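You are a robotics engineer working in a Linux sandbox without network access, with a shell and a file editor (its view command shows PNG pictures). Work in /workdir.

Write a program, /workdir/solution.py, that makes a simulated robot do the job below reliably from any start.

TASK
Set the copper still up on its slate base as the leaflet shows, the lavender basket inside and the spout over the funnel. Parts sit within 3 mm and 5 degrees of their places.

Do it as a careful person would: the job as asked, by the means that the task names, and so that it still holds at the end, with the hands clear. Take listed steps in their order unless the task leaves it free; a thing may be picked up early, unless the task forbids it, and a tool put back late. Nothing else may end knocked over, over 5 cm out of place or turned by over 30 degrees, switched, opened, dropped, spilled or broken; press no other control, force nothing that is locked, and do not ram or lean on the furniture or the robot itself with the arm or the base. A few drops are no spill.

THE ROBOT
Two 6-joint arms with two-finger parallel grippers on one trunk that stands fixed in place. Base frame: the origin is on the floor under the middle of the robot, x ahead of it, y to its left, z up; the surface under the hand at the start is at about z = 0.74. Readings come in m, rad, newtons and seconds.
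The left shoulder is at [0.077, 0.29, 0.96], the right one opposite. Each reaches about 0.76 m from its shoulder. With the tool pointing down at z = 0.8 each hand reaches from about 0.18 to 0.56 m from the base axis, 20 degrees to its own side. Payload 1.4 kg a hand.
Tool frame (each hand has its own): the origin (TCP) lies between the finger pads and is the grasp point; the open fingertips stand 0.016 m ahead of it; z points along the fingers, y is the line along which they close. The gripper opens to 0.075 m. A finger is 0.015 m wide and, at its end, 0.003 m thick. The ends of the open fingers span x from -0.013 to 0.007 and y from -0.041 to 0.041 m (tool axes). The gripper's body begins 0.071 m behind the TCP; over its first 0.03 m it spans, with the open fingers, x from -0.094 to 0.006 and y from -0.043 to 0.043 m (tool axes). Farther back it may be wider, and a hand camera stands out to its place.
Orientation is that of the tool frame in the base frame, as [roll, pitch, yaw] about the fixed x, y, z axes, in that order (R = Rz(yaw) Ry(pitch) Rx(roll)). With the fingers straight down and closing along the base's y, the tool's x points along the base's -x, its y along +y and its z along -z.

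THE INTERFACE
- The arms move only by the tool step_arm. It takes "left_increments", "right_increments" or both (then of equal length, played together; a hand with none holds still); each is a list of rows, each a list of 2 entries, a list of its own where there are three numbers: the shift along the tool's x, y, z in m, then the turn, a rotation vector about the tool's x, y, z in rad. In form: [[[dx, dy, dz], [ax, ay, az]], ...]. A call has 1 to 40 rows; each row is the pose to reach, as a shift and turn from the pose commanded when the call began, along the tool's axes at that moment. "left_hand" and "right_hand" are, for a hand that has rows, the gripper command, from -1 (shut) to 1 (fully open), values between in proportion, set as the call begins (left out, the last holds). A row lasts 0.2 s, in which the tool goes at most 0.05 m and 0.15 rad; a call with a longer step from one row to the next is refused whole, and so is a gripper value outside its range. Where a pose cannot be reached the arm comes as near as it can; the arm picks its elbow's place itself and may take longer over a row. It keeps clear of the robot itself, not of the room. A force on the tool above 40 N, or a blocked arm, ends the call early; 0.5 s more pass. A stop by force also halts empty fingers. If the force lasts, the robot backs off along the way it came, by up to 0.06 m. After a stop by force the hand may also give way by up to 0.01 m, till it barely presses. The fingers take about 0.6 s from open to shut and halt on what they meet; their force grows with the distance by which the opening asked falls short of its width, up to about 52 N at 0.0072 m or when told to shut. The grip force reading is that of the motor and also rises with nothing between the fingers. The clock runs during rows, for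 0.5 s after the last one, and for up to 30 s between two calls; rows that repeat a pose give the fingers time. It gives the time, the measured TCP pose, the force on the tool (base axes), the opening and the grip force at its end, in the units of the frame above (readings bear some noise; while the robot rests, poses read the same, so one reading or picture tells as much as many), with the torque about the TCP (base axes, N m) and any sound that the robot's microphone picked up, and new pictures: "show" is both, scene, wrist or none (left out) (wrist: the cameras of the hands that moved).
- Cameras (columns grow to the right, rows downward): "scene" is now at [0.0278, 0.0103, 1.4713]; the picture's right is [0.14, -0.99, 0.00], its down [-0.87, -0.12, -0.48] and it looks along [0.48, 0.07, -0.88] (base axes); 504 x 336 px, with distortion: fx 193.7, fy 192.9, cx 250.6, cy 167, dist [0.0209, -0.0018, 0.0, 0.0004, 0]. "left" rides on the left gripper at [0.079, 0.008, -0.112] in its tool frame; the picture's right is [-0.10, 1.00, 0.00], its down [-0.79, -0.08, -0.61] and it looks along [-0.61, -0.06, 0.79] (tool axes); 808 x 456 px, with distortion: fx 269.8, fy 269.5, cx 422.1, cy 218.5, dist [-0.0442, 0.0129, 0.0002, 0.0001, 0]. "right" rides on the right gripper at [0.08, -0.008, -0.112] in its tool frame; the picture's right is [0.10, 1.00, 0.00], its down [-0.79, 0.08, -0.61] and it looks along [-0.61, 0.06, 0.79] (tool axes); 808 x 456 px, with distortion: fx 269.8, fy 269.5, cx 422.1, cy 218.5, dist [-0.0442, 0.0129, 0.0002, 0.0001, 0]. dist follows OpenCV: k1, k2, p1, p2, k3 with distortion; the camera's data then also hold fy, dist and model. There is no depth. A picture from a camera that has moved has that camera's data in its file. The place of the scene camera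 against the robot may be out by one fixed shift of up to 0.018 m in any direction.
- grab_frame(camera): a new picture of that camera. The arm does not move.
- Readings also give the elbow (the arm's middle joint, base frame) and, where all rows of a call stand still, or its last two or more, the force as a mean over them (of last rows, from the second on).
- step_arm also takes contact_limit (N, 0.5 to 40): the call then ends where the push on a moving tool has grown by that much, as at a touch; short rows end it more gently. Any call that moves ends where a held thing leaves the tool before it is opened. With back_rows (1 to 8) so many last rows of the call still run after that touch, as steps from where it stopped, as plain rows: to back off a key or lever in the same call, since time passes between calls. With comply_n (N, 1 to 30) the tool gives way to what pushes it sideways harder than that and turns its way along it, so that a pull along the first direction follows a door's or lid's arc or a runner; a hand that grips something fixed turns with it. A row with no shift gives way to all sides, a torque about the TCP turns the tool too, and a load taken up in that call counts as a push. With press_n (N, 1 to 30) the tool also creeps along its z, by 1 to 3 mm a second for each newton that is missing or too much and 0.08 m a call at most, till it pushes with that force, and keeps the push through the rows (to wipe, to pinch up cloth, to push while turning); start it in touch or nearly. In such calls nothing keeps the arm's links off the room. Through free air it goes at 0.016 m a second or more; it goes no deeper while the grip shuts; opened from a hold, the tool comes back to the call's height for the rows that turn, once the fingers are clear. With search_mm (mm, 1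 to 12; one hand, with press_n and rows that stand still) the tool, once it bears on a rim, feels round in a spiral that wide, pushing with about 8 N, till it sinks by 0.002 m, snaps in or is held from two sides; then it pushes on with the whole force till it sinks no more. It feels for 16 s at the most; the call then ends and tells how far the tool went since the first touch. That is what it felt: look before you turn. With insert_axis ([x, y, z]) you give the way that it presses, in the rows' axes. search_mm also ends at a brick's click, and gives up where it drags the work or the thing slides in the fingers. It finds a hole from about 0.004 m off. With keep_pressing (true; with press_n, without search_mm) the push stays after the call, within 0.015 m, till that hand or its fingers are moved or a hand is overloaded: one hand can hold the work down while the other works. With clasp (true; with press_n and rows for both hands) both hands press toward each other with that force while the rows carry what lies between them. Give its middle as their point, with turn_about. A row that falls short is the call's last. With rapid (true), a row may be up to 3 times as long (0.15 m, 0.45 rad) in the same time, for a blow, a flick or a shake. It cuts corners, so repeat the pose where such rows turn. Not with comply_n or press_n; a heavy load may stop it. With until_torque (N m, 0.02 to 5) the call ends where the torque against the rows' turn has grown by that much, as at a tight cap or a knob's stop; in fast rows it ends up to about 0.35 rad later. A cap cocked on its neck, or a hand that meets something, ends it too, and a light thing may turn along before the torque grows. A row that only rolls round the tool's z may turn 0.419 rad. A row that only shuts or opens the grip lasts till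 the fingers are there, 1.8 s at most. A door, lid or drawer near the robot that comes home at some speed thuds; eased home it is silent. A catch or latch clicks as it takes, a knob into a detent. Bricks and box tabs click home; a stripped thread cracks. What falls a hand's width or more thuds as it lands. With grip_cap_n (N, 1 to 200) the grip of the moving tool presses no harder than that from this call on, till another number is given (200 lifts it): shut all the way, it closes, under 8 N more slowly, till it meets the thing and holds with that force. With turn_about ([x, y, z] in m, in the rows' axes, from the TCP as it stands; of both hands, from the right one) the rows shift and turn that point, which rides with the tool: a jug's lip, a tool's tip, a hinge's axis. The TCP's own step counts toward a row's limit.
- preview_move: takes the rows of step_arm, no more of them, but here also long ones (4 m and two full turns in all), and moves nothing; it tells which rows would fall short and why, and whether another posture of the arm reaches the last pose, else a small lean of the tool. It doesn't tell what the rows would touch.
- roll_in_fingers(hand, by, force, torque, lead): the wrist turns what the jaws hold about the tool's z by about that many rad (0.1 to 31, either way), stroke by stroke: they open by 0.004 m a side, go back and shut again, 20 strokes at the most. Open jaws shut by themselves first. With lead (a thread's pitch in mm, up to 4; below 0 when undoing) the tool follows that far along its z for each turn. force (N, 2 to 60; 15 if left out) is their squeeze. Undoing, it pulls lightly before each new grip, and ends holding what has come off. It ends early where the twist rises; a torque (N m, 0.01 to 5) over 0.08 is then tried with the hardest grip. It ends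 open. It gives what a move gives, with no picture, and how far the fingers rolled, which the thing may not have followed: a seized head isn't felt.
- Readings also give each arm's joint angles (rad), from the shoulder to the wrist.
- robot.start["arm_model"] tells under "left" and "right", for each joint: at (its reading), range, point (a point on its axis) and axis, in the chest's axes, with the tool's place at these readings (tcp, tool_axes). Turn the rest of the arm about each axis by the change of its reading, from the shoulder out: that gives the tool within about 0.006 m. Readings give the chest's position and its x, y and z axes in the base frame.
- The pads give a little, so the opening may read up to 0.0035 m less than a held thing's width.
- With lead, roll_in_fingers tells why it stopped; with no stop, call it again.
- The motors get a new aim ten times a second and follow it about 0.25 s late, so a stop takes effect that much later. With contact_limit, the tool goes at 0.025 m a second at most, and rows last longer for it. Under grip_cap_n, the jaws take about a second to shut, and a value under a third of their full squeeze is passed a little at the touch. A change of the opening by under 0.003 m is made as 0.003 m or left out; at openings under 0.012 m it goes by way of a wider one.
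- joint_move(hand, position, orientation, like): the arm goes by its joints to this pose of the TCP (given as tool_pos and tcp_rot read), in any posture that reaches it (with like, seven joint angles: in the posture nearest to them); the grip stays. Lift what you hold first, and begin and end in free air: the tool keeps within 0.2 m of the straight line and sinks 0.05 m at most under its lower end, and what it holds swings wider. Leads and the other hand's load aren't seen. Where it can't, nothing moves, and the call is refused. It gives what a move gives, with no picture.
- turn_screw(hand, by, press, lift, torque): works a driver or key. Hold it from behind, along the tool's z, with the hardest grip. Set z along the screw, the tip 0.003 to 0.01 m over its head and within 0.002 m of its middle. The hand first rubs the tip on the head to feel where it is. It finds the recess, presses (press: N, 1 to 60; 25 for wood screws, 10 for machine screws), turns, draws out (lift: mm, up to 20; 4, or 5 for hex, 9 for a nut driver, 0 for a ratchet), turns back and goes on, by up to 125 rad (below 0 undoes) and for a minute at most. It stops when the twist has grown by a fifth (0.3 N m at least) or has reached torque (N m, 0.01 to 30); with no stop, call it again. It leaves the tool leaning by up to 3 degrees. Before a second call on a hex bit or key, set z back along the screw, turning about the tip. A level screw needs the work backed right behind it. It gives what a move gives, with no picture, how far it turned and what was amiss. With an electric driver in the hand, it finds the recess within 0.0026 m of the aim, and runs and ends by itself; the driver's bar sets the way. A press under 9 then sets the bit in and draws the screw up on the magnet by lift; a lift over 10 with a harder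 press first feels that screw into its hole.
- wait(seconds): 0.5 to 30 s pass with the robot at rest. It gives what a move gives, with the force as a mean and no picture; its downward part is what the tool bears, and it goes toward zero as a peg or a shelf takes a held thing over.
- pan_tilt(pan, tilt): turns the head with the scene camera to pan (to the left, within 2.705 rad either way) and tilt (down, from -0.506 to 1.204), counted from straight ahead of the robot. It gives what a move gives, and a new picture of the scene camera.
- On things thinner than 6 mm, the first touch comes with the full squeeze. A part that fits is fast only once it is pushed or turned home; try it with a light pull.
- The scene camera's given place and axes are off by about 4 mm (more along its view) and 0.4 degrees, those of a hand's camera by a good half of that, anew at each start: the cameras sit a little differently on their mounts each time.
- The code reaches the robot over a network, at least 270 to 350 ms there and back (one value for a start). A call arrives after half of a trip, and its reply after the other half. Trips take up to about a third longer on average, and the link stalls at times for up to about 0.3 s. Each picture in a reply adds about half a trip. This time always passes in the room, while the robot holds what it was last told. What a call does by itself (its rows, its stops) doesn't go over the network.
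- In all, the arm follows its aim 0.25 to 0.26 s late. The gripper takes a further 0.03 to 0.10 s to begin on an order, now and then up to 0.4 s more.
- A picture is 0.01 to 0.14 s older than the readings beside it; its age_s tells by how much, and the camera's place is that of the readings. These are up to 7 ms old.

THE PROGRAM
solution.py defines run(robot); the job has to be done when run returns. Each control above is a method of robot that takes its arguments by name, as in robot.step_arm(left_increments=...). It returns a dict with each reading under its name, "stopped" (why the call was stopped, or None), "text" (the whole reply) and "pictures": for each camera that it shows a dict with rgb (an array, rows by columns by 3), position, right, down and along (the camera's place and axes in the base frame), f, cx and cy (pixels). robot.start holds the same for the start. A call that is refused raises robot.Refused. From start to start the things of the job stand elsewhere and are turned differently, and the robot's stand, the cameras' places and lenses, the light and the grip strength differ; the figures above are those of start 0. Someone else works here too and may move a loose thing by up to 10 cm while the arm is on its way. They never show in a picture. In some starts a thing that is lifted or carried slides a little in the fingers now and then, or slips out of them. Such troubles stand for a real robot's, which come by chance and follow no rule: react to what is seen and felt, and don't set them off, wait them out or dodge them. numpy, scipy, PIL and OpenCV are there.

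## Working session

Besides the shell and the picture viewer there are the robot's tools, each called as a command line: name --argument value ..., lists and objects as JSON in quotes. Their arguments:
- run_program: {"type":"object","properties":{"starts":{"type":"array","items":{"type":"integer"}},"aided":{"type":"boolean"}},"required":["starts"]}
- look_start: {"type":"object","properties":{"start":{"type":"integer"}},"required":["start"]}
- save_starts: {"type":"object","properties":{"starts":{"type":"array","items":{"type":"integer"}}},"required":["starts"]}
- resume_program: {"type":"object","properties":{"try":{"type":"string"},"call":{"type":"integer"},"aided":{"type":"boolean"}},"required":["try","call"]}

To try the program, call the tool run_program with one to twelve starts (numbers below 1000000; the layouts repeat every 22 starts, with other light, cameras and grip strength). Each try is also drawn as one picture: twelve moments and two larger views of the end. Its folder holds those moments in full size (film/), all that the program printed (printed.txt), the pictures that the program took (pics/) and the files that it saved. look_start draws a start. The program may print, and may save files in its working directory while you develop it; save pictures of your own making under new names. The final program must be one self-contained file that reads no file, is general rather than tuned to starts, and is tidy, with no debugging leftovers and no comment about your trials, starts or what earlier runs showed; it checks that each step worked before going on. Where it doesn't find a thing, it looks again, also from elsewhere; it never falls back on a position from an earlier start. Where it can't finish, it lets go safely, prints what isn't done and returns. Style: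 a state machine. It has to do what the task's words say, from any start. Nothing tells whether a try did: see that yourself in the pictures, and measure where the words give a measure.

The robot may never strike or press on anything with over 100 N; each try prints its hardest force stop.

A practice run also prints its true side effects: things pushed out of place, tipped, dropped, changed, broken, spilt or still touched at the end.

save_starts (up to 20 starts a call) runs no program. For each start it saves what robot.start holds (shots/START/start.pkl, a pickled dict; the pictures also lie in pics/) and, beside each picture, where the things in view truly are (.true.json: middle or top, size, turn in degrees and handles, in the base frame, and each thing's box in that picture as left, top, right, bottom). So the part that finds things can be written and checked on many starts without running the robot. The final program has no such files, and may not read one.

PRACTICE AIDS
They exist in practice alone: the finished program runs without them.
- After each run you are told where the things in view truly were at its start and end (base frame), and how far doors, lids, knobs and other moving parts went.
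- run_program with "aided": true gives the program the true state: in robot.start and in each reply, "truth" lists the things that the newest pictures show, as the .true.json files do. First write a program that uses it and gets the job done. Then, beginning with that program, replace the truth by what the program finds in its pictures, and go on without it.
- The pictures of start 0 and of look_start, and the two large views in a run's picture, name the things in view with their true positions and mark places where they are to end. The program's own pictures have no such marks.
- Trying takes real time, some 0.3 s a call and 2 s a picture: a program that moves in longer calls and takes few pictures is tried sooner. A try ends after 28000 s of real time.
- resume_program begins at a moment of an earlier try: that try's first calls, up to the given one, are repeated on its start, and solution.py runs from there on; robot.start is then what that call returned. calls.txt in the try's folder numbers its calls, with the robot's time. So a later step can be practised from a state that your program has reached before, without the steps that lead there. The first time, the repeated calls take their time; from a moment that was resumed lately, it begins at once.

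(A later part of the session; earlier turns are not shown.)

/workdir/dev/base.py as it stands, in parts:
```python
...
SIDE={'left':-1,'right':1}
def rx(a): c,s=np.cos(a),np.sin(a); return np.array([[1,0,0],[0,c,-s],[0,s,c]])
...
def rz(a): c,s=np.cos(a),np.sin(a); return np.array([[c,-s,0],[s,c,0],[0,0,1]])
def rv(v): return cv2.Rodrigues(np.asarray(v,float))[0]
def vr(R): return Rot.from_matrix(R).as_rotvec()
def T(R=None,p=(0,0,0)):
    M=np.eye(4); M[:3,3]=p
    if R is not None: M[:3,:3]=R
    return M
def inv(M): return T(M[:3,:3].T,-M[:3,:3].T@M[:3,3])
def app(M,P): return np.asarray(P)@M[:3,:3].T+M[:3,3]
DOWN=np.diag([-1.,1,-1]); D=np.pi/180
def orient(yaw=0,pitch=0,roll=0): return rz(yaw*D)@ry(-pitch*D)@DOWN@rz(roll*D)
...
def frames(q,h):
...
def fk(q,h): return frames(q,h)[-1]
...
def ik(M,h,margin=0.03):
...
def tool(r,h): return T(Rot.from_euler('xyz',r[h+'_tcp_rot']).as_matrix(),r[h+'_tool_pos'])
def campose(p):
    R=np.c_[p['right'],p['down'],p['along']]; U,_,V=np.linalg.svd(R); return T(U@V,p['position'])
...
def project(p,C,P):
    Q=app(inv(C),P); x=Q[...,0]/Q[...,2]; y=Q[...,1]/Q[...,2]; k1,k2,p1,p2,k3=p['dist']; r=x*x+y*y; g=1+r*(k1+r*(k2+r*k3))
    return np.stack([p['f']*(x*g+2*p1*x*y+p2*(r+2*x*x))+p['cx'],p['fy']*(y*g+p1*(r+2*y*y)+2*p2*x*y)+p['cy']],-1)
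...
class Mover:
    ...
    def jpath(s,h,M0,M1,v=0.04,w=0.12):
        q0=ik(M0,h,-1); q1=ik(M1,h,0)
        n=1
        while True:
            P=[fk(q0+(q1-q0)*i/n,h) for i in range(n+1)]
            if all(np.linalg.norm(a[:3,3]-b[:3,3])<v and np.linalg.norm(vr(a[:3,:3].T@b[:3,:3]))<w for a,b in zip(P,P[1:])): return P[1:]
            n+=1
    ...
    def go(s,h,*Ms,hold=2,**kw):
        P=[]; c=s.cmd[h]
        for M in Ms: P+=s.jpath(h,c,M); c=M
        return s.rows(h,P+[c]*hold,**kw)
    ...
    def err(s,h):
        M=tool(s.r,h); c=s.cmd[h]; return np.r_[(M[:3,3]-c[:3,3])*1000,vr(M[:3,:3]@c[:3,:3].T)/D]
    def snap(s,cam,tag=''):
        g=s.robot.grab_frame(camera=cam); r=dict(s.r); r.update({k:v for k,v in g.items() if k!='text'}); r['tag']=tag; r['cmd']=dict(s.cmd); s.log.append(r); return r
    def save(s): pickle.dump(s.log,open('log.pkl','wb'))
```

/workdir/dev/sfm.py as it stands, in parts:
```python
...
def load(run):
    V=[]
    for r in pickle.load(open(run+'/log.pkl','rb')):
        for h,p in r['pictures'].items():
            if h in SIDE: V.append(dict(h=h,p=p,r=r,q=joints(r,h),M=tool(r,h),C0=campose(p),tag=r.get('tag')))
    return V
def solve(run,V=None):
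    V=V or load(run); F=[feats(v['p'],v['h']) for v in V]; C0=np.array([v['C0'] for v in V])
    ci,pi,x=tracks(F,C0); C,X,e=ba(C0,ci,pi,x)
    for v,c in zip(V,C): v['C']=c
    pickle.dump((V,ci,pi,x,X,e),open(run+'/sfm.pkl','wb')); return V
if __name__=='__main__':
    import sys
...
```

```bash
cd /workdir; cat > dev/armfit.py <<'E'
from sfm import *
from scipy.optimize import least_squares
AX=[2,1,1,1,0,2]
MASS=[(1,1.2,(0,0,.13)),(2,0.9,(-.05,0,.12)),(3,0.45,(0,0,.06)),(4,0.35,(0,0,.0)),(5,0.7,(0.005,0,.07))]
def grav(q,h):
    F=frames(q,h); t=np.zeros(6)
    for k,m,c in MASS:
        P=app(F[k],c)
        for j in range(k+1): t[j]+=F[j][:3,AX[j]]@np.cross(P-F[j][:3,3],(0,0,-9.81*m))
    return t
def fit(V,use_g=True,verbose=True,extra=False):
    hs=[h for h in SIDE if any(v['h']==h for v in V)]
    for v in V:
        v['qi']=ik(v['M'],v['h'],-1); v['qi']=v['q'] if v['qi'] is None else v['qi']; v['g']=grav(v['q'],v['h'])
    X={h:np.mean([inv(v['M'])@v['C0'] for v in V if v['h']==h],0) for h in hs}
    def model(x,v):
        k=hs.index(v['h']); y=x[7+k*24:7+k*24+24]
        q=v['qi']+y[:6]+y[6:12]*v['g']*use_g
        B=T(None,(0.06,-0.3*SIDE[v['h']],0.96))
        return B@T(rv(y[21:24]*extra),y[18:21]*extra)@inv(B)@fk(q,v['h'])@T(None,y[12:15])@X[v['h']]@T(rv(y[15:18]))
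    def res(x,prior=True):
        o=[]; G=T(rv(x[:3]),x[3:6])
        for v in V:
            C=v['C'].copy(); C[:3,3]=(C[:3,3]-(.35,0,.9))*(1+x[6]); C=G@C; C[:3,3]+=(.35,0,.9); m=model(x,v)
            o.append(np.r_[(m[:3,3]-C[:3,3])/.0005,vr(m[:3,:3]@C[:3,:3].T)/.002])
        o=np.array(o)
        if not prior: return o
        return np.r_[o.ravel(),x[7:]/np.tile(np.r_[[.05]*6,[.02]*6,[.002]*3,[.005]*3,[.003]*3,[.01]*3],len(hs))]
    s=least_squares(res,np.zeros(7+24*len(hs)),loss='soft_l1'); x=s.x
    r=res(x,False)*np.r_[[.5]*3,[.002/D]*3]
    if verbose:
        print('gauge',x[:3]/D,x[3:6]*1000,x[6])
        for k,h in enumerate(hs):
            y=x[7+k*24:]; print(h,'off',(y[:6]/D).round(2),'comp deg/Nm',(y[6:12]/D).round(2),'cam',(y[12:15]*1000).round(1),(y[15:18]/D).round(2),'base',(y[18:21]*1000).round(1),(y[21:24]/D).round(2))
        print('rms',r.std(0),'med',np.median(np.abs(r),0))
    return x,r
if __name__=='__main__':
    import sys
    V=pickle.load(open(sys.argv[1]+'/sfm.pkl','rb'))[0]
    for h in SIDE:
        A=np.array([np.r_[(inv(v['M'])@v['C0'])[:3,3]*1000,vr((inv(v['M'])@v['C0'])[:3,:3])/D] for v in V if v['h']==h]); print(A.mean(0),A.std(0))
    fit(V,False); fit(V,True,extra=True); x,r=fit(V)
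    for v,a in zip(V,r): print(v['h'],a.round(2),'tool',(v['M'][:3,:3].T@a[3:]).round(2),v['g'].round(2),((v['qi']-v['q'])*1000).round(1))
E
python3 dev/armfit.py runs/005_start3
```

```text
[  79.548     7.3411 -111.9347  -28.4294  -31.4089   91.819 ] [0.4785 0.3728 0.2387 0.0446 0.0614 0.0366]
[  79.5059   -8.1274 -112.3447  -30.5504  -27.7824   81.1403] [0.3404 0.2302 0.1613 0.0436 0.0595 0.0361]
gauge [-0.596  -0.1023  2.2688] [ 5.0685  1.3371 -6.1992] -0.00523767136144396
left off [ 0.65  0.47  0.71 -1.52  0.86 -4.6 ] comp deg/Nm [ 0. -0. -0.  0.  0. -0.] cam [-1.3  1.8  1.2] [-0.05  0.01 -0.1 ] base [-0.  0. -0.] [ 0. -0. -0.]
right off [ 0.06  0.36  0.87 -1.79  0.56 -0.92] comp deg/Nm [-0. -0.  0. -0.  0.  0.] cam [-2.5  0.4  1.3] [ 0.03  0.03 -0.  ] base [0. 0. 0.] [0. 0. 0.]
rms [0.6726 0.658  0.8593 0.1204 0.177  0.1293] med [0.3561 0.2704 0.4388 0.0836 0.0616 0.07  ]
gauge [-0.5787 -0.1473  2.3015] [ 4.1205  1.391  -3.8082] -0.005082051229542604
left off [ 0.49 -0.28  1.29 -1.01  0.99 -4.79] comp deg/Nm [-0.    0.05 -0.2   0.7   0.59 -0.22] cam [-1.4  1.7  1.7] [-0.03  0.07 -0.06] base [ 0.   0.8 -0.1] [ 0.19 -0.02  0.02]
right off [ 0.19 -0.32  0.86 -1.42  0.48 -0.79] comp deg/Nm [ 0.    0.04 -0.07  0.3   0.84 -0.12] cam [-2.6  0.5  1.6] [ 0.04  0.02 -0.01] base [-0.  -0.8  0.1] [-0.18 -0.01  0.01]
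rms [0.6594 0.5295 0.6648 0.0715 0.1127 0.1267] med [0.3691 0.2054 0.2171 0.044  0.0433 0.0854]
gauge [-0.5868 -0.0439  2.292 ] [ 3.928   1.3215 -3.8158] -0.005450462548992045
left off [ 0.55 -0.25  1.62 -1.    0.9  -4.72] comp deg/Nm [ 0.    0.06 -0.25  0.79  0.79 -0.25] cam [-1.4  1.9  1.7] [-0.04  0.07 -0.06] base [-0.  0.  0.] [-0.  0.  0.]
right off [ 0.15 -0.34  1.21 -1.42  0.53 -0.84] comp deg/Nm [-0.    0.05 -0.11  0.35  1.14 -0.07] cam [-2.7  0.4  1.3] [ 0.02  0.03 -0.  ] base [0. 0. 0.] [0. 0. 0.]
rms [0.659  0.5465 0.6549 0.0812 0.1186 0.1313] med [0.3299 0.2236 0.2557 0.041  0.0474 0.0883]
left [ 0.04  1.11 -0.23 -0.25 -0.09 -0.09] tool [ 0.18 -0.2   0.09] [ 0.    6.69  4.83 -0.02 -0.01  0.  ] [-0.5 -1.2  0.6 -0.8  0.9  2.1]
left [-0.26  0.71 -0.55 -0.08 -0.05  0.1 ] tool [ 0.09 -0.05 -0.09] [ 0.    7.91  4.74 -0.08 -0.03  0.  ] [-0.6  0.7  2.4 -1.7  0.2  1. ]
left [-0.16 -0.   -0.54 -0.12 -0.11  0.06] tool [ 0.13 -0.11 -0.06] [ 0.    7.    4.87  0.02 -0.03  0.  ] [ 0.8 -1.3  0.6 -0.4 -0.7 -1.9]
left [ 0.05  0.07 -0.26  0.06 -0.01  0.04] tool [-0.05 -0.02 -0.04] [ 0.    6.61  4.75 -0.1   0.04 -0.  ] [-0.2 -0.5 -0.1 -1.4 -1.7 -0.3]
left [ 0.39  0.01  0.02 -0.08 -0.03  0.1 ] tool [ 0.06  0.04 -0.1 ] [ 0.    7.44  4.76 -0.07  0.03 -0.  ] [-0.  -1.9  1.1 -0.4 -0.1  0.2]
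left [ 1.16 -0.15  1.79 -0.19  0.58 -0.1 ] tool [-0.38  0.48  0.01] [ 0.    7.49  4.32 -0.38 -0.13 -0.  ] [-0.5  1.4 -0.4 -0.1  0.   0.5]
left [ 0.5   0.71 -0.13 -0.11 -0.06  0.01] tool [ 0.1  -0.07 -0.01] [ 0.    8.74  4.85  0.01 -0.01 -0.  ] [ 0.   0.7 -0.4 -1.  -0.4  0.9]
left [ 0.36 -0.1  -0.16 -0.   -0.03 -0.1 ] tool [ 0.03 -0.05  0.09] [ 0.    9.12  4.85 -0.    0.1  -0.  ] [ 0.1 -0.2 -0.5  0.1 -0.7 -0. ]
left [-0.21 -0.3   0.34  0.03  0.05 -0.12] tool [0.02 0.01 0.13] [ 0.   10.98  4.76 -0.08  0.22 -0.01] [ 0.1  0.1 -0.7 -0.   0.5 -1.9]
left [ 0.07  0.05 -0.12  0.07  0.13  0.08] tool [-0.12  0.12  0.01] [ 0.    7.94  4.57 -0.07  0.24 -0.01] [-0.7  1.6 -1.9  1.1  0.6 -0.5]
left [ 0.45 -0.38 -0.11  0.19  0.03  0.19] tool [-0.19 -0.18 -0.06] [0.   5.05 5.39 0.67 0.13 0.02] [-2.1  0.  -1.6  1.8 -0.9 -0.2]
left [-0.97 -0.84 -0.31 -0.02 -0.07 -0.07] tool [ 0.07 -0.03  0.06] [ 0.    3.98  5.23  0.39 -0.01  0.01] [ 0.8 -0.6  0.3 -1.7  0.7  1.6]
left [ 0.4   0.45  0.63  0.    0.04 -0.21] tool [0.04 0.   0.2 ] [ 0.    4.18  5.    0.17  0.07 -0.  ] [ 0.5 -0.9 -0.2 -0.2  0.4  1.1]
left [ 0.24 -0.13  0.01  0.04  0.08  0.14] tool [-0.04  0.09 -0.13] [ 0.    6.21  5.06  0.36  0.   -0.  ] [-0.3  1.3 -1.1  0.9 -0.7  1. ]
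left [-0.55 -0.02 -0.23  0.01 -0.02  0.03] tool [-0.02 -0.01 -0.02] [ 0.    4.84  5.04  0.37  0.06 -0.  ] [ 1.1 -0.7 -0.4  0.3  1.1  0.1]
left [-0.07 -0.59 -0.16 -0.09 -0.02 -0.14] tool [ 0.08 -0.11  0.1 ] [ 0.    2.53  5.48  0.66  0.01 -0.01] [ 0.4 -0.4  1.1 -1.6  2.6  1.2]
left [-0.99 -0.01  1.09 -0.04  0.05 -0.07] tool [ 0.06 -0.06  0.04] [ 0.    6.09  5.27  0.49  0.02 -0.01] [ 0.4  1.4 -1.2  2.   1.   0.3]
left [-0.11 -1.9  -0.04  0.01 -0.18  0.52] tool [-0.2   0.06 -0.51] [ 0.    8.27  4.95  0.1   0.04 -0.  ] [ 0.1  0.   0.5 -1.5  1.2  0.1]
left [ 0.82  1.65  0.77 -0.02  0.27 -0.13] tool [0.2  0.14 0.17] [ 0.    7.99  4.54 -0.29  0.05 -0.  ] [-1.  -0.3  1.3 -1.4 -0.5  1.9]
left [-0.16 -0.78 -0.31  0.12  0.01  0.01] tool [-0.04  0.11  0.02] [ 0.    6.79  5.28  0.8  -0.06 -0.  ] [-1.  -0.9  0.2 -0.1 -0.8 -0.4]
left [-0.27  0.84  0.78  0.04  0.16  0.23] tool [ 0.06  0.04 -0.28] [ 0.    4.95  5.08  0.56 -0.12 -0.01] [-0.9 -0.3 -0.2 -1.2 -1.9 -1. ]
left [-0.86 -0.03 -2.7  -0.23 -0.12  0.18] tool [-0.28 -0.05 -0.13] [ 0.    2.48  5.42  0.84 -0.15 -0.02] [-0.   1.  -1.3  1.1  1.1  0.1]
left [ 0.44 -0.27  1.41  0.12  0.    0.16] tool [ 0.05  0.13 -0.14] [ 0.    6.96  5.18  0.33 -0.05 -0.01] [-0.6 -0.9  1.1 -2.2 -0.2  0. ]
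left [-0.51 -0.76  0.17  0.03  0.08 -0.21] tool [-0.08  0.02  0.21] [ 0.   10.42  4.95  0.11 -0.01  0.  ] [ 0.1  0.7 -3.2  2.1 -1.3 -1.4]
right [-0.25 -0.11 -0.43  0.05 -0.   -0.  ] tool [-0.05 -0.02  0.01] [ 0.    7.16  5.08  0.23  0.18 -0.01] [ 0.6  0.4 -0.2 -0.6 -0.3  0. ]
right [-0.13  0.12  0.12  0.    0.03  0.04] tool [-0.02  0.03 -0.03] [ 0.    7.02  4.85  0.04  0.02 -0.  ] [-1.   2.  -1.6  1.5 -1.   1.4]
right [ 0.11  0.13 -0.18  0.04 -0.06  0.09] tool [ 0.   -0.08 -0.09] [ 0.    7.85  4.93  0.09 -0.04  0.  ] [-0.4  1.3 -0.6  0.3 -0.6 -0. ]
right [ 0.57 -0.04 -0.05 -0.01  0.04 -0.08] tool [0.01 0.05 0.07] [ 0.    9.48  4.86  0.01 -0.04  0.  ] [-1.2 -0.5 -1.5  0.5  0.2 -0.2]
right [-0.66  0.37 -0.29  0.07  0.01  0.15] tool [-0.08  0.02 -0.15] [ 0.    9.64  4.96  0.13  0.03 -0.  ] [-0.1 -0.5  0.8 -0.2  0.7  1. ]
right [-0.3   0.17  0.09  0.04  0.04  0.18] tool [-0.07  0.04 -0.17] [ 0.   10.57  5.03  0.19  0.02 -0.  ] [-1.4 -1.4  2.9 -1.8 -2.3 -0.2]
right [-0.07 -0.18 -0.29  0.07 -0.   -0.07] tool [-0.06  0.02  0.07] [ 0.    9.21  4.94  0.1   0.04 -0.  ] [ 0.5 -0.1  0.3  0.2 -1.7 -0.4]
right [-0.2   0.19 -0.02 -0.05  0.02 -0.06] tool [ 0.06 -0.01  0.06] [ 0.   10.07  5.2   0.36  0.04 -0.01] [ 0.1 -0.3 -1.2 -0.4  0.5  0.7]
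right [-0.05 -0.2  -0.28 -0.02 -0.06 -0.01] tool [ 0.01 -0.06 -0.  ] [ 0.    9.48  5.12  0.27  0.   -0.  ] [-0.7 -0.3 -0.7  1.   0.1  0.5]
right [ 0.37 -0.08 -0.26 -0.   -0.01  0.03] tool [-0.01 -0.   -0.03] [ 0.   10.02  5.18  0.33 -0.05 -0.01] [-0.8  0.6  1.  -2.1 -2.3 -1.4]
right [-0.71  0.4  -0.24  0.06  0.02  0.05] tool [-0.05  0.06 -0.03] [ 0.    8.55  4.77 -0.02 -0.17 -0.  ] [ 0.  -1.4  1.  -1.5 -0.7  0.3]
right [ 0.47 -0.47  0.04 -0.09 -0.04  0.07] tool [ 0.03 -0.04 -0.1 ] [ 0.   11.88  5.25  0.44 -0.15 -0.01] [ 0.8 -0.4 -0.3  1.2  0.5 -0.4]
right [-0.61  0.41  0.43  0.02  0.01  0.16] tool [-0.08 -0.07 -0.12] [ 0.   11.14  5.17  0.32 -0.23  0.01] [ 0.  -1.6  0.8  0.5  0.   0.4]
right [ 1.48 -0.16  1.23  0.04  0.18 -0.1 ] tool [-0.16 -0.01  0.13] [ 0.   10.56  5.07  0.22 -0.    0.  ] [ 0.5 -0.9  1.2 -1.3  0.8  1.7]
right [ 1.7  -0.24  0.26  0.02  0.03  0.01] tool [-0.02 -0.03 -0.  ] [ 0.    7.67  5.18  0.33 -0.05  0.01] [ 0.1  0.6  0.1 -0.4 -0.8 -0.2]
right [-1.71  0.39  0.28 -0.06 -0.07 -0.06] tool [0.04 0.08 0.05] [ 0.    8.7   4.86  0.13 -0.03  0.  ] [-0.5  0.7 -1.6 -0.6  0.6  1.1]
right [ 0.09 -0.32  0.11  0.03 -0.07 -0.11] tool [0.12 0.03 0.04] [0.   7.22 5.37 0.77 0.14 0.01] [ 0.5  0.2 -1.3  1.2  0.3  0.7]
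right [-0.62  0.62  0.03 -0.03  0.02  0.04] tool [-0.02  0.04 -0.03] [ 0.    7.3   5.43  0.83  0.07 -0.  ] [ 0.2  0.   1.5 -1.   0.4  0.8]
right [-0.11  0.7  -0.1   0.02 -0.07  0.04] tool [ 0.04 -0.04 -0.06] [ 0.    6.18  5.42  0.62  0.05 -0.  ] [ 0.1 -0.8  0.4 -0.7 -0.4 -0.1]
right [ 0.26  0.08 -0.02 -0.01  0.01 -0.12] tool [0.07 0.01 0.1 ] [ 0.    8.9   5.35  0.77  0.09 -0.  ] [ 1.2  1.2 -0.7  0.1  2.4  0.7]
right [-0.13 -0.08 -0.42 -0.04 -0.02 -0.09] tool [ 0.09 -0.02  0.05] [ 0.    9.49  5.44  0.7  -0.11 -0.  ] [ 1.  -0.9  0.8  0.6  0.3  1. ]
right [ 0.12 -0.21  0.34  0.01  0.07  0.03] tool [-0.03  0.07 -0.02] [ 0.    6.8   5.11  0.37 -0.03 -0.  ] [ 0.5 -0.2 -0.3  1.  -1.9 -0.3]
right [ 0.25 -0.31 -0.25 -0.03 -0.07 -0.06] tool [ 0.06 -0.07  0.04] [ 0.    5.19  5.17  0.32 -0.02 -0.  ] [ 1.   1.   0.5 -1.  -0.6  0.2]
right [ 1.85  0.13  1.17 -0.03  0.27 -0.14] tool [0.21 0.07 0.21] [ 0.   10.61  4.95  0.13  0.16  0.  ] [ 0.  -1.2  2.3 -1.1 -1.4  0.8]
```

```bash
cd /workdir; cat > solution.py <<'E'
import sys,os; sys.path.insert(0,'/workdir/dev')
from base import *
OBJ={'left':{'burner':(0.226,0.191,0.762),'wide':(0.323,0.45,0.77),'boiler':(0.485,0.519,0.778),'basket':(0.46,0.325,0.769),'dome':(0.339,0.32,0.781),'funnel':(0.235,0.109,0.757),'ring':(0.369,0.17,0.76)},
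'right':{'flask':(0.374,-0.258,0.768),'tall':(0.211,-0.245,0.785),'pot':(0.486,-0.233,0.785),'pipehead':(0.505,-0.122,0.8),'pipeend':(0.37,-0.122,0.78),'thermo':(0.307,-0.191,0.749),'rings':(0.369,0.0,0.76)}}
HULL=np.array([(x,y,z) for x,y,z in [(0,.045,.016),(0,-.045,.016),(.105,.03,-.11),(.105,-.03,-.11),(.10,.03,-.14),(.1,-.03,-.14),(-.094,.075,-.071),(-.094,-.075,-.071),(0,.075,-.071),(0,-.075,-.071),(-.09,0,-.2),(0,0,-.2)]])
def safe(M,h):
    P=app(M,HULL); q=ik(M,h,-1)
    if q is None: return False
    F=frames(q,h)
    return P[:,2].min()>0.85 and P[:,0].max()<0.57 and P[:,0].min()>0.1 and P[:,1].min()>-0.42 and P[:,1].max()<0.62 and F[3][1,3]>-0.40
def run(robot):
    m=Mover(robot); rng=np.random.default_rng(1)
    park={'left':T(orient(30),(0.22,0.42,1.02)),'right':T(orient(0),(0.2,-0.32,1.02))}
    for h in SIDE: m.go(h,park[h]); print(m.err(h))
    g=robot.grab_frame(camera='left'); print(g['text'],list(g))
    for h in SIDE:
        cam=inv(tool(robot.start,h))@campose(robot.start['pictures'][h])
        for name,tgt in OBJ[h].items():
            cands=[]
            for _ in range(6000):
                R=orient(rng.uniform(-180,180),rng.uniform(-60,70),rng.uniform(-120,120))
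                d=rng.uniform(0.15,0.25)
                C=R@cam[:3,:3]; ray=C@np.array([rng.uniform(-.3,.3),rng.uniform(-0.5,-.35),1]); ray/=np.linalg.norm(ray)
                M=T(C,np.array(tgt)-ray*d)@inv(cam); q=ik(M,h,0.1)
                if q is None or not safe(M,h): continue
                cands.append((ray,d,M))
            got=[]
            for k in range(4):
                if not cands: break
                def sc(c):
                    s=-c[1]*4+(-c[0][2] if k==0 else c[0][2]*0.8)
                    if got: s+=0.7*min(min(np.linalg.norm(c[0]-g[0]) for g in got),0.8)
                    return s
                c=max(cands,key=sc); got.append(c)
                M=c[2]; P=m.jpath(h,m.cmd[h],M)
                if all(safe(a,h) for a in P): m.go(h,M)
                else:
                    via=T(orient(),(0.3,-0.28*SIDE[h],1.02)); m.go(h,via,M)
                m.snap(h,name); print(name,c[0],c[1],m.err(h))
        m.go(h,park[h])
    # the left gripper as the right camera sees it
    for R in (rx(-75*D)@DOWN.T@rz(0),):
        pass
    best=None
    cam=inv(tool(robot.start,'right'))@campose(robot.start['pictures']['right'])
    for _ in range(20000):
        R=orient(rng.uniform(30,130),rng.uniform(50,100),rng.uniform(-180,180)); C=R@cam[:3,:3]; ray=C@np.array([0,-0.4,1]); ray/=np.linalg.norm(ray)
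        M=T(C,np.array((0.33,0.13,1.03))-ray*0.29)@inv(cam)
        if ik(M,'right',0.1) is None or not safe(M,'right'): continue
        s=ray[1]
        if best is None or s>best[0]: best=(s,M)
    m.go('left',T(orient(0),(0.3,0.13,0.96))); m.go('right',best[1])
    q=ik(m.cmd['left'],'left')
    for a,op in ((0,1),(-.8,1),(-1.4,1),(-2,1),(0.7,1),(1.3,1),(2,1),(1.3,-1),(0,-1),(-1.4,-1)):
        q[5]=a; m.go('left',fk(q,'left'),left_hand=op,hold=4); m.snap('right','grip'); m.snap('left','own')
    for op in (-.6,-.2,.2,.6):
        m.go('left',fk(q,'left'),left_hand=op,hold=4); m.snap('left','own')
    m.save()
E
```

```text
(no output)
```

run_program --starts '[3]'

```text
start 3: the program ran to its end; ended at 460 s after 158 calls; force stops 0; side effects: none; picture: runs/006_start3/film.png
truly, at the start (base frame, m): slate still base middle [0.369, 0.082, 0.753], turned -90.0 degrees; spirit burner middle [0.226, 0.191, 0.762], turned -162.0 degrees; wide iron stand middle [0.323, 0.45, 0.77], turned 80.0 degrees; copper boiler middle [0.485, 0.519, 0.778], turned 14.0 degrees; lavender basket middle [0.46, 0.325, 0.769], turned 145.0 degrees; onion dome middle [0.339, 0.32, 0.781], turned 103.0 degrees; small glass flask middle [0.374, -0.258, 0.768], turned -1.0 degrees; enamel funnel middle [0.235, 0.109, 0.757], turned 126.0 degrees; tall iron stand middle [0.211, -0.245, 0.785], turned -75.0 degrees; cooling pot middle [0.486, -0.233, 0.785], turned -148.0 degrees; swan neck pipe middle [0.435, -0.122, 0.786], turned 180.0 degrees; thermometer middle [0.307, -0.191, 0.749], turned -81.0 degrees; drilled oak block middle [0.368, -0.122, 0.762], turned -180.0 degrees; leaflet middle [0.673, 0.108, 0.873], turned -89.0 degrees
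truly, at the end (base frame, m): slate still base middle [0.369, 0.082, 0.753], turned -90.0 degrees; spirit burner middle [0.226, 0.191, 0.762], turned -162.0 degrees; wide iron stand middle [0.323, 0.45, 0.77], turned 80.0 degrees; copper boiler middle [0.485, 0.519, 0.778], turned 14.0 degrees; lavender basket middle [0.46, 0.325, 0.769], turned 145.0 degrees; onion dome middle [0.339, 0.32, 0.781], turned 103.0 degrees; small glass flask middle [0.374, -0.258, 0.768], turned -1.0 degrees; enamel funnel middle [0.235, 0.109, 0.757], turned 126.0 degrees; tall iron stand middle [0.211, -0.245, 0.785], turned -75.0 degrees; cooling pot middle [0.486, -0.233, 0.785], turned -148.0 degrees; swan neck pipe middle [0.435, -0.122, 0.786], turned 180.0 degrees; thermometer middle [0.307, -0.191, 0.749], turned -81.0 degrees; drilled oak block middle [0.368, -0.122, 0.762], turned -180.0 degrees; leaflet middle [0.673, 0.108, 0.873], turned -89.0 degrees
truly, parts that move: brown carton right top flap turns from 90 (shut) to 0 (open) degrees: -0 at the start, -0 to -0 on the way, -0 at the end; brown carton back wall turns from 90 (shut) to 0 (open) degrees: 178 at the start, 178 to 178 on the way, 178 at the end; brown carton back bottom flap turns from 90 (shut) to 0 (open) degrees: 0 at the start, 0 to 0 on the way, 0 at the end; brown carton right wall turns from 90 (shut) to 0 (open) degrees: 2 at the start, 2 to 2 on the way, 2 at the end; brown carton right bottom flap turns from 90 (shut) to 0 (open) degrees: -0 at the start, -0 to -0 on the way, -0 at the end; brown carton back top flap turns from 90 (shut) to 0 (open) degrees: 0 at the start, 0 to 0 on the way, 0 at the end
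0.1286 -0.3331  0.9776 -0.1643 -0.0596 -0.2278]
tall [ 0.002  -0.206  -0.9785] 0.19921234222445267 [ 0.9586  0.7807  0.2937  0.2107 -0.2939  0.2563]
tall [ 0.3183  0.6175 -0.7193] 0.19345709913130976 [ 0.9005 -0.5533  2.095  -0.1917  0.2491 -0.2585]
tall [-0.5903  0.2891 -0.7537] 0.2071895425204552 [ 0.0052 -0.3754  0.9072  0.1543  0.2524 -0.266 ]
tall [-0.2584  0.6324 -0.7303] 0.22026507289473862 [ 0.2453 -0.3703  1.9493 -0.5041  0.0324 -0.1965]
pot [ 0.1411 -0.2246 -0.9642] 0.20181173448983916 [-1.3623  0.5048  0.751  -0.1     0.109   0.0709]
pot [ 0.8304 -0.3033 -0.4675] 0.20358723152168876 [ 1.415   0.5555  2.036  -0.0293  0.0898 -0.1626]
pot [ 0.7752  0.4587 -0.4344] 0.22699924111776534 [-0.4642 -1.3466 -1.302   0.0463  0.6813 -0.1905]
pot [ 0.0707  0.6751 -0.7343] 0.1981284372530288 [-0.0108 -0.0209  1.8771 -0.1664  0.0986  0.0118]
pipehead [-0.1061  0.1198 -0.9871] 0.19322350780776187 [-0.2385 -0.0558  2.6797  0.2502 -0.2532 -0.6275]
pipehead [ 0.6426  0.6144 -0.4578] 0.16150968652793843 [ 1.5802 -2.1287  2.5662  0.0305 -0.0584 -0.653 ]
pipehead [ 0.7911 -0.4709 -0.3904] 0.18911403424779427 [ 0.0277  0.1286  4.0086  0.2368 -0.1711 -0.1525]
pipehead [ 0.0542  0.8712 -0.488 ] 0.1983465961923917 [-0.3798 -0.786   1.3348 -0.3697  0.4263 -0.446 ]
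pipeend [-0.0128  0.076  -0.997 ] 0.21427312729866158 [ 0.8462 -0.0096  1.8532  0.0492 -0.0803 -0.3805]
pipeend [ 0.2491  0.8537 -0.4574] 0.2127192983204777 [ 2.3954 -0.5211  1.6282 -0.0532 -0.0679 -0.2255]
pipeend [ 0.8549 -0.0425 -0.517 ] 0.20758106880812796 [ 2.6436  0.4615 -1.4446 -0.1997  0.4268  0.2242]
pipeend [-0.5754  0.5508 -0.6046] 0.20570256054798355 [ 1.3918 -1.9073  0.5329 -0.2573 -0.2294 -0.2879]
thermo [-0.2284  0.0521 -0.9722] 0.2384648901567108 [ 1.2724  0.3498 -1.0405 -0.1681  0.4006 -0.0404]
thermo [ 0.6252 -0.152  -0.7655] 0.2343443710823862 [ 2.2206 -1.3341  2.2779  0.1351  0.3319 -0.0334]
thermo [-0.3607  0.4784 -0.8006] 0.2356454866996882 [ 1.0159 -0.7159  2.4677 -0.1917 -0.1397 -0.3489]
thermo [ 0.3771 -0.5388 -0.7533] 0.24986536942574872 [-0.2048  0.5224  2.6132  0.227   0.0038 -0.2645]
rings [-0.1831  0.0973 -0.9783] 0.2252896229916101 [ 0.8522 -1.2807  0.4833 -0.2349 -0.0454 -0.5129]
rings [ 0.3694  0.6515 -0.6627] 0.23718262506916168 [-1.5038  1.2089  2.285   0.0019 -0.0742 -0.3121]
rings [ 0.62   -0.2408 -0.7467] 0.24825425135720083 [ 0.3842 -0.7159  0.6626  0.0362  0.0975  0.1537]
rings [-0.1855  0.5395 -0.8213] 0.22138007561313844 [ 1.8722 -1.3326  1.8614 -0.0079 -0.0455 -0.48  ]
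```

```bash
cd /workdir; sed -n 3,30p runs/006_start3/printed.txt | cut -c1-400; cat > tmp/m.py <<'E'
import sys; sys.path.insert(0,'dev')
from sfm import *
V=load('runs/006_start3')
g=[v['p']['rgb'][0:300,200:650] for v in V if v['tag']=='grip']
m=np.vstack([np.hstack(g[i*3:i*3+3]) for i in range(3)])
cv2.imwrite('tmp/a.png',m[...,::-1])
E
python3 tmp/m.py
```

```text
taken ['stopped', 'text', 'taken', 'pictures']
burner [ 0.029  -0.2049 -0.9783] 0.22682096644296873 [ 0.5819  0.5323  0.7571 -0.1037  0.1591  0.0261]
burner [ 0.2752 -0.651  -0.7074] 0.2335551409067167 [ 2.1632  0.2068  0.9796  0.2646 -0.4128  0.1746]
burner [ 0.1329  0.445  -0.8856] 0.22501368273288477 [ 0.5289  0.0467  1.1558 -0.0029 -0.0204  0.1347]
burner [-0.5101 -0.3774 -0.7729] 0.24982811061789317 [-0.3943 -0.0089 -0.2524  0.0222 -0.0789 -0.1846]
wide [-0.0553  0.0674 -0.9962] 0.22086934408454406 [-0.6754 -0.721   0.5079 -0.1039  0.0186 -0.0761]
wide [ 0.6381  0.6171 -0.4605] 0.22604953937399683 [ 0.7108 -0.629   1.0135 -0.0224  0.0216 -0.3703]
wide [-0.5647  0.5338 -0.6295] 0.24125940626045558 [-1.3744 -0.4201  0.2662 -0.1601 -0.0391 -0.4063]
wide [ 0.706  -0.094  -0.7019] 0.23334923527246024 [-0.2929  0.2218  0.3431  0.0268  0.1484  0.0752]
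boiler [-0.0683 -0.0334 -0.9971] 0.219558166367199 [-0.5069  0.5359  2.8114 -0.179  -0.3864  0.1623]
boiler [ 0.8565  0.2669 -0.4417] 0.23266915325962434 [ 1.9174  1.0599  2.6115  0.1222 -0.1812 -0.165 ]
boiler [ 0.1966  0.857  -0.4764] 0.23240737827965416 [ 0.1551 -0.3126  1.6701  0.0735 -0.2292 -0.1742]
boiler [ 0.6377 -0.2669 -0.7226] 0.20874886563759157 [ 0.3625  0.4357  1.4187  0.292  -0.117   0.1332]
basket [-0.0212 -0.1974 -0.9801] 0.21870115164991943 [-0.3536  0.6615  1.0483 -0.0937 -0.1561  0.1727]
basket [ 0.6936 -0.5581 -0.4555] 0.23758419721576984 [ 0.3737 -0.5361  1.3573  0.288   0.1523  0.2009]
basket [ 0.6496  0.476  -0.5928] 0.21865345006552359 [ 0.1393  0.1141  1.4111 -0.2559  0.1799 -0.1692]
basket [-0.1129  0.8241 -0.5551] 0.24743059862363584 [-0.8471  1.2587  1.0003  0.1554 -0.1349  0.1518]
dome [-0.1477  0.1896 -0.9707] 0.20377779980068816 [ 1.0043 -0.2102  1.0944  0.008  -0.0748 -0.3189]
dome [ 0.4343 -0.7657 -0.4745] 0.21207168479357624 [-0.3281  1.1395  1.7009  0.3813  0.0544 -0.1214]
dome [ 0.8578 -0.0013 -0.514 ] 0.21041879180284934 [ 0.4076 -0.0259  1.3433  0.0089 -0.0337  0.0733]
dome [ 0.2445  0.7983 -0.5503] 0.20995444373156008 [ 0.3783 -0.4434  0.2263  0.068   0.1335 -0.0499]
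funnel [-0.13   -0.1925 -0.9726] 0.2294506838689493 [ 0.8955 -0.9569  1.5054 -0.0492 -0.0346  0.136 ]
funnel [ 0.3369  0.3533 -0.8727] 0.23928026487311352 [ 1.2679 -1.0652  1.2779 -0.3831 -0.258  -0.0762]
funnel [ 0.3385 -0.4534 -0.8245] 0.23189487036960788 [ 0.4857 -0.1957 -0.4749  0.2304  0.2947  0.0434]
funnel [-0.2685 -0.6239 -0.7339] 0.24645186060050972 [-0.0554  1.2335 -0.0182  0.4316 -0.1504  0.1113]
ring [ 0.1914  0.0645 -0.9794] 0.2269494494492223 [-0.9682 -0.2914  2.6991 -0.076   0.0027 -0.0904]
ring [-0.0552 -0.774  -0.6307] 0.24702583559683447 [-0.536  -0.1967  2.7297  0.2828 -0.2352  0.2015]
ring [ 0.4335  0.6101 -0.6632] 0.22391223638340108 [-0.0151 -0.1801  0.7601 -0.2995  0.0493 -0.254 ]
```

View /workdir/tmp/a.png

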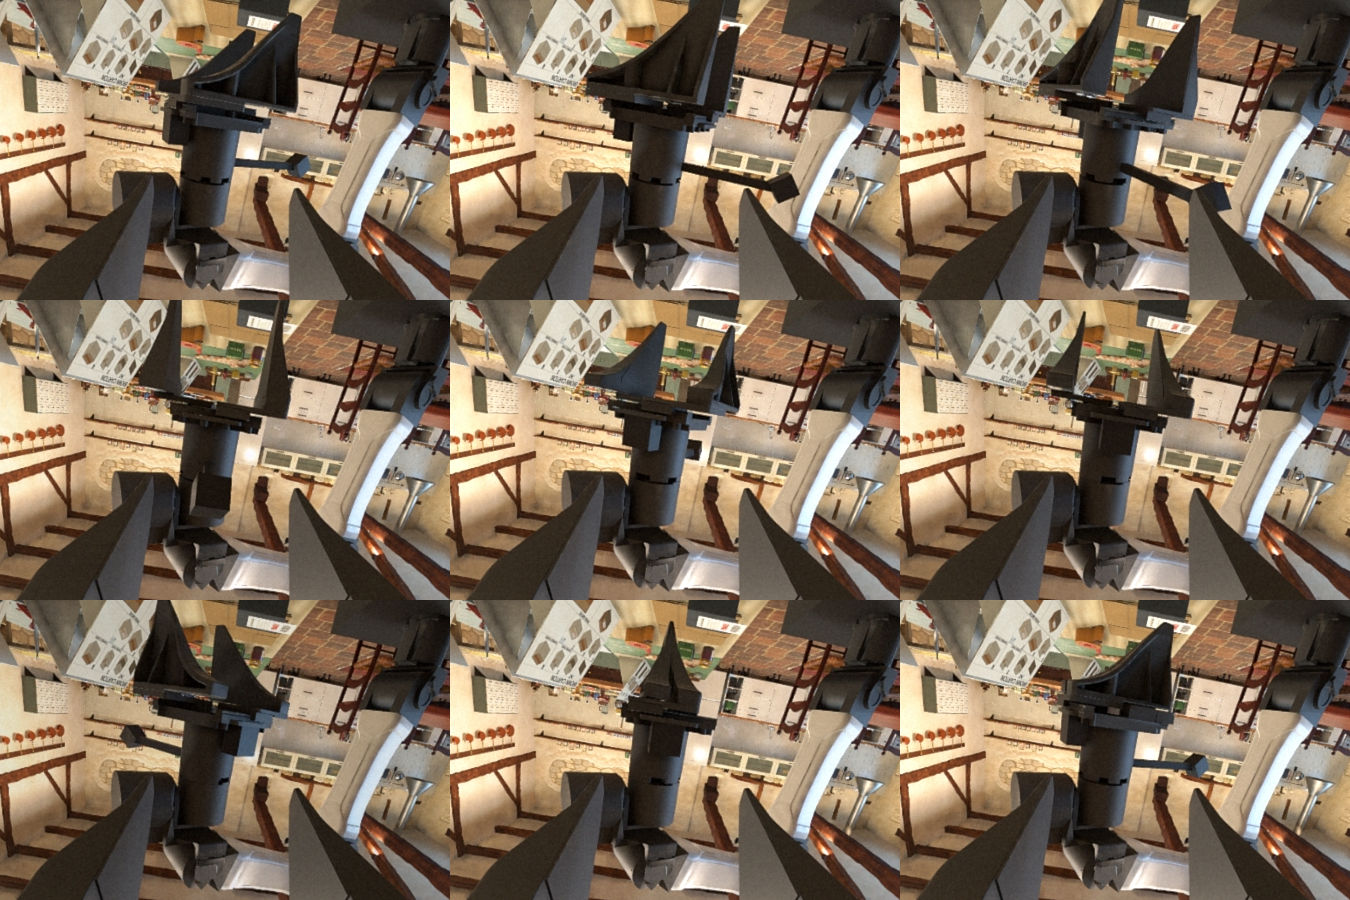

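```bash
cd /workdir; cat > dev/crops.py <<'E'
from armfit import *
OBJ={'burner':(0.226,0.191,0.762),'wide':(0.323,0.45,0.77),'boiler':(0.485,0.519,0.778),'basket':(0.46,0.325,0.769),'dome':(0.339,0.32,0.781),'funnel':(0.235,0.109,0.757),'ring':(0.369,0.17,0.76),'flask':(0.374,-0.258,0.768),'tall':(0.211,-0.245,0.785),'pot':(0.486,-0.233,0.785),'pipehead':(0.505,-0.122,0.8),'pipeend':(0.37,-0.122,0.78),'thermo':(0.307,-0.191,0.749),'rings':(0.369,0.0,0.76)}
def virt(v,tgt,half=0.06,n=400):
    C=v['C']; z=np.array(tgt)-C[:3,3]; d=np.linalg.norm(z); z/=d; x=np.cross(z,(0,0,1.)); x/=np.linalg.norm(x); y=np.cross(z,x)
    f=n/2/half*d; vp=dict(f=f,fy=f,cx=n/2-.5,cy=n/2-.5,dist=np.zeros(5)); VC=T(np.c_[x,y,z],C[:3,3])
    u,w=np.meshgrid(np.arange(n),np.arange(n)); P=app(VC,np.stack([(u-vp['cx'])/f,(w-vp['cy'])/f,np.ones_like(u,float)],-1))
    uv=project(v['p'],C,P).astype(np.float32)
    im=cv2.remap(v['p']['rgb'],uv[...,0],uv[...,1],cv2.INTER_CUBIC)
    return im,vp,VC
if __name__=='__main__':
    V5=pickle.load(open('runs/005_start3/sfm.pkl','rb'))[0]; x,r=fit(V5)
    X={h:np.mean([inv(v['M'])@v['C0'] for v in V5 if v['h']==h],0) for h in SIDE}
    V=load('runs/006_start3')
    for v in V+V5:
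        h=v['h']; k=list(SIDE).index(h); y=x[7+k*24:7+k*24+24]
        q=ik(v['C0']@inv(X[h]),h,-1); q=q+y[:6]+y[6:12]*grav(q,h); v['Mt']=fk(q,h); v['Cs']=v.get('C')
        v['C']=fk(q,h)@T(None,y[12:15])@X[h]@T(rv(y[15:18]))
        if v['tag']=='grip':
            y=x[7:31]; q=ik(tool(v['r'],'left'),'left',-1); v['other']=fk(q+y[:6]+y[6:12]*grav(q,'left'),'left')
    pickle.dump((V,V5),open('tmp/V3.pkl','wb'))
E
python3 dev/crops.py; cat > tmp/m.py <<'E'
import sys; sys.path.insert(0,'dev')
from crops import *
V,_=pickle.load(open('tmp/V3.pkl','rb'))
rows=[]
for a in sys.argv[1:]:
    n,half=a.split(':')
    ims=[virt(v,OBJ[n],float(half))[0] for v in V if v['tag']==n]
    ims=[((i/255.)**0.75*255).astype(np.uint8) for i in ims]
    rows.append(np.hstack(ims+[ims[0]*0]*(4-len(ims))))
cv2.imwrite('tmp/a.png',np.vstack(rows)[...,::-1])
E
python3 tmp/m.py burner:.04 wide:.07 boiler:.07 basket:.045
```

```text
gauge [-0.5868 -0.0439  2.292 ] [ 3.928   1.3215 -3.8158] -0.005450462548992045
left off [ 0.55 -0.25  1.62 -1.    0.9  -4.72] comp deg/Nm [ 0.    0.06 -0.25  0.79  0.79 -0.25] cam [-1.4  1.9  1.7] [-0.04  0.07 -0.06] base [-0.  0.  0.] [-0.  0.  0.]
right off [ 0.15 -0.34  1.21 -1.42  0.53 -0.84] comp deg/Nm [-0.    0.05 -0.11  0.35  1.14 -0.07] cam [-2.7  0.4  1.3] [ 0.02  0.03 -0.  ] base [0. 0. 0.] [0. 0. 0.]
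rms [0.659  0.5465 0.6549 0.0812 0.1186 0.1313] med [0.3299 0.2236 0.2557 0.041  0.0474 0.0883]
```

View /workdir/tmp/a.png

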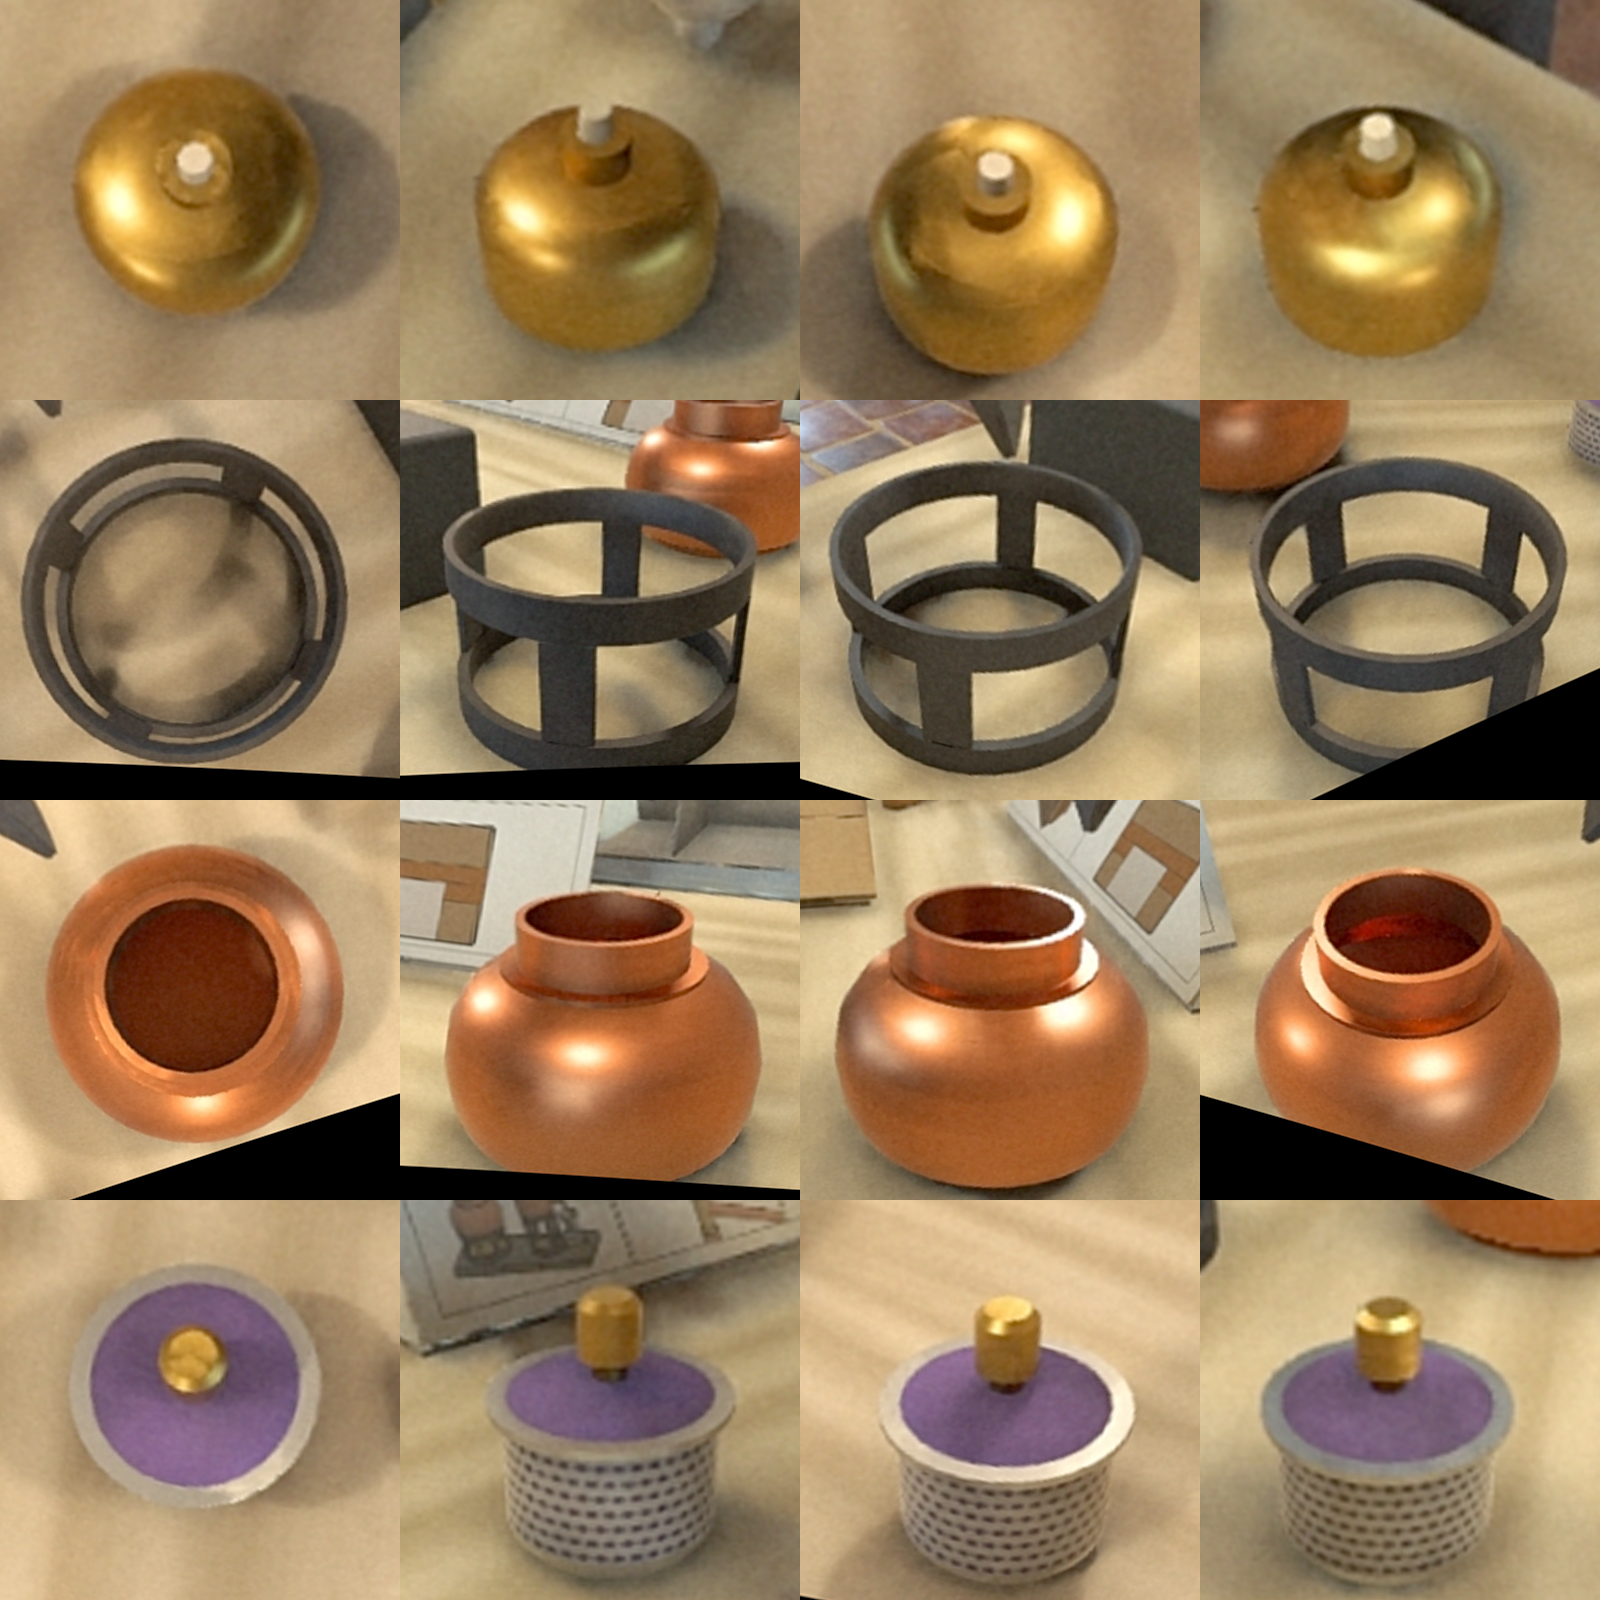

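```bash
cd /workdir; python3 tmp/m.py dome:.06 funnel:.035 flask:.04 tall:.07; cp tmp/a.png tmp/b.png;  python3 tmp/m.py pot:.075 pipehead:.045 pipeend:.045 thermo:.04
```

```text
(no output)
```

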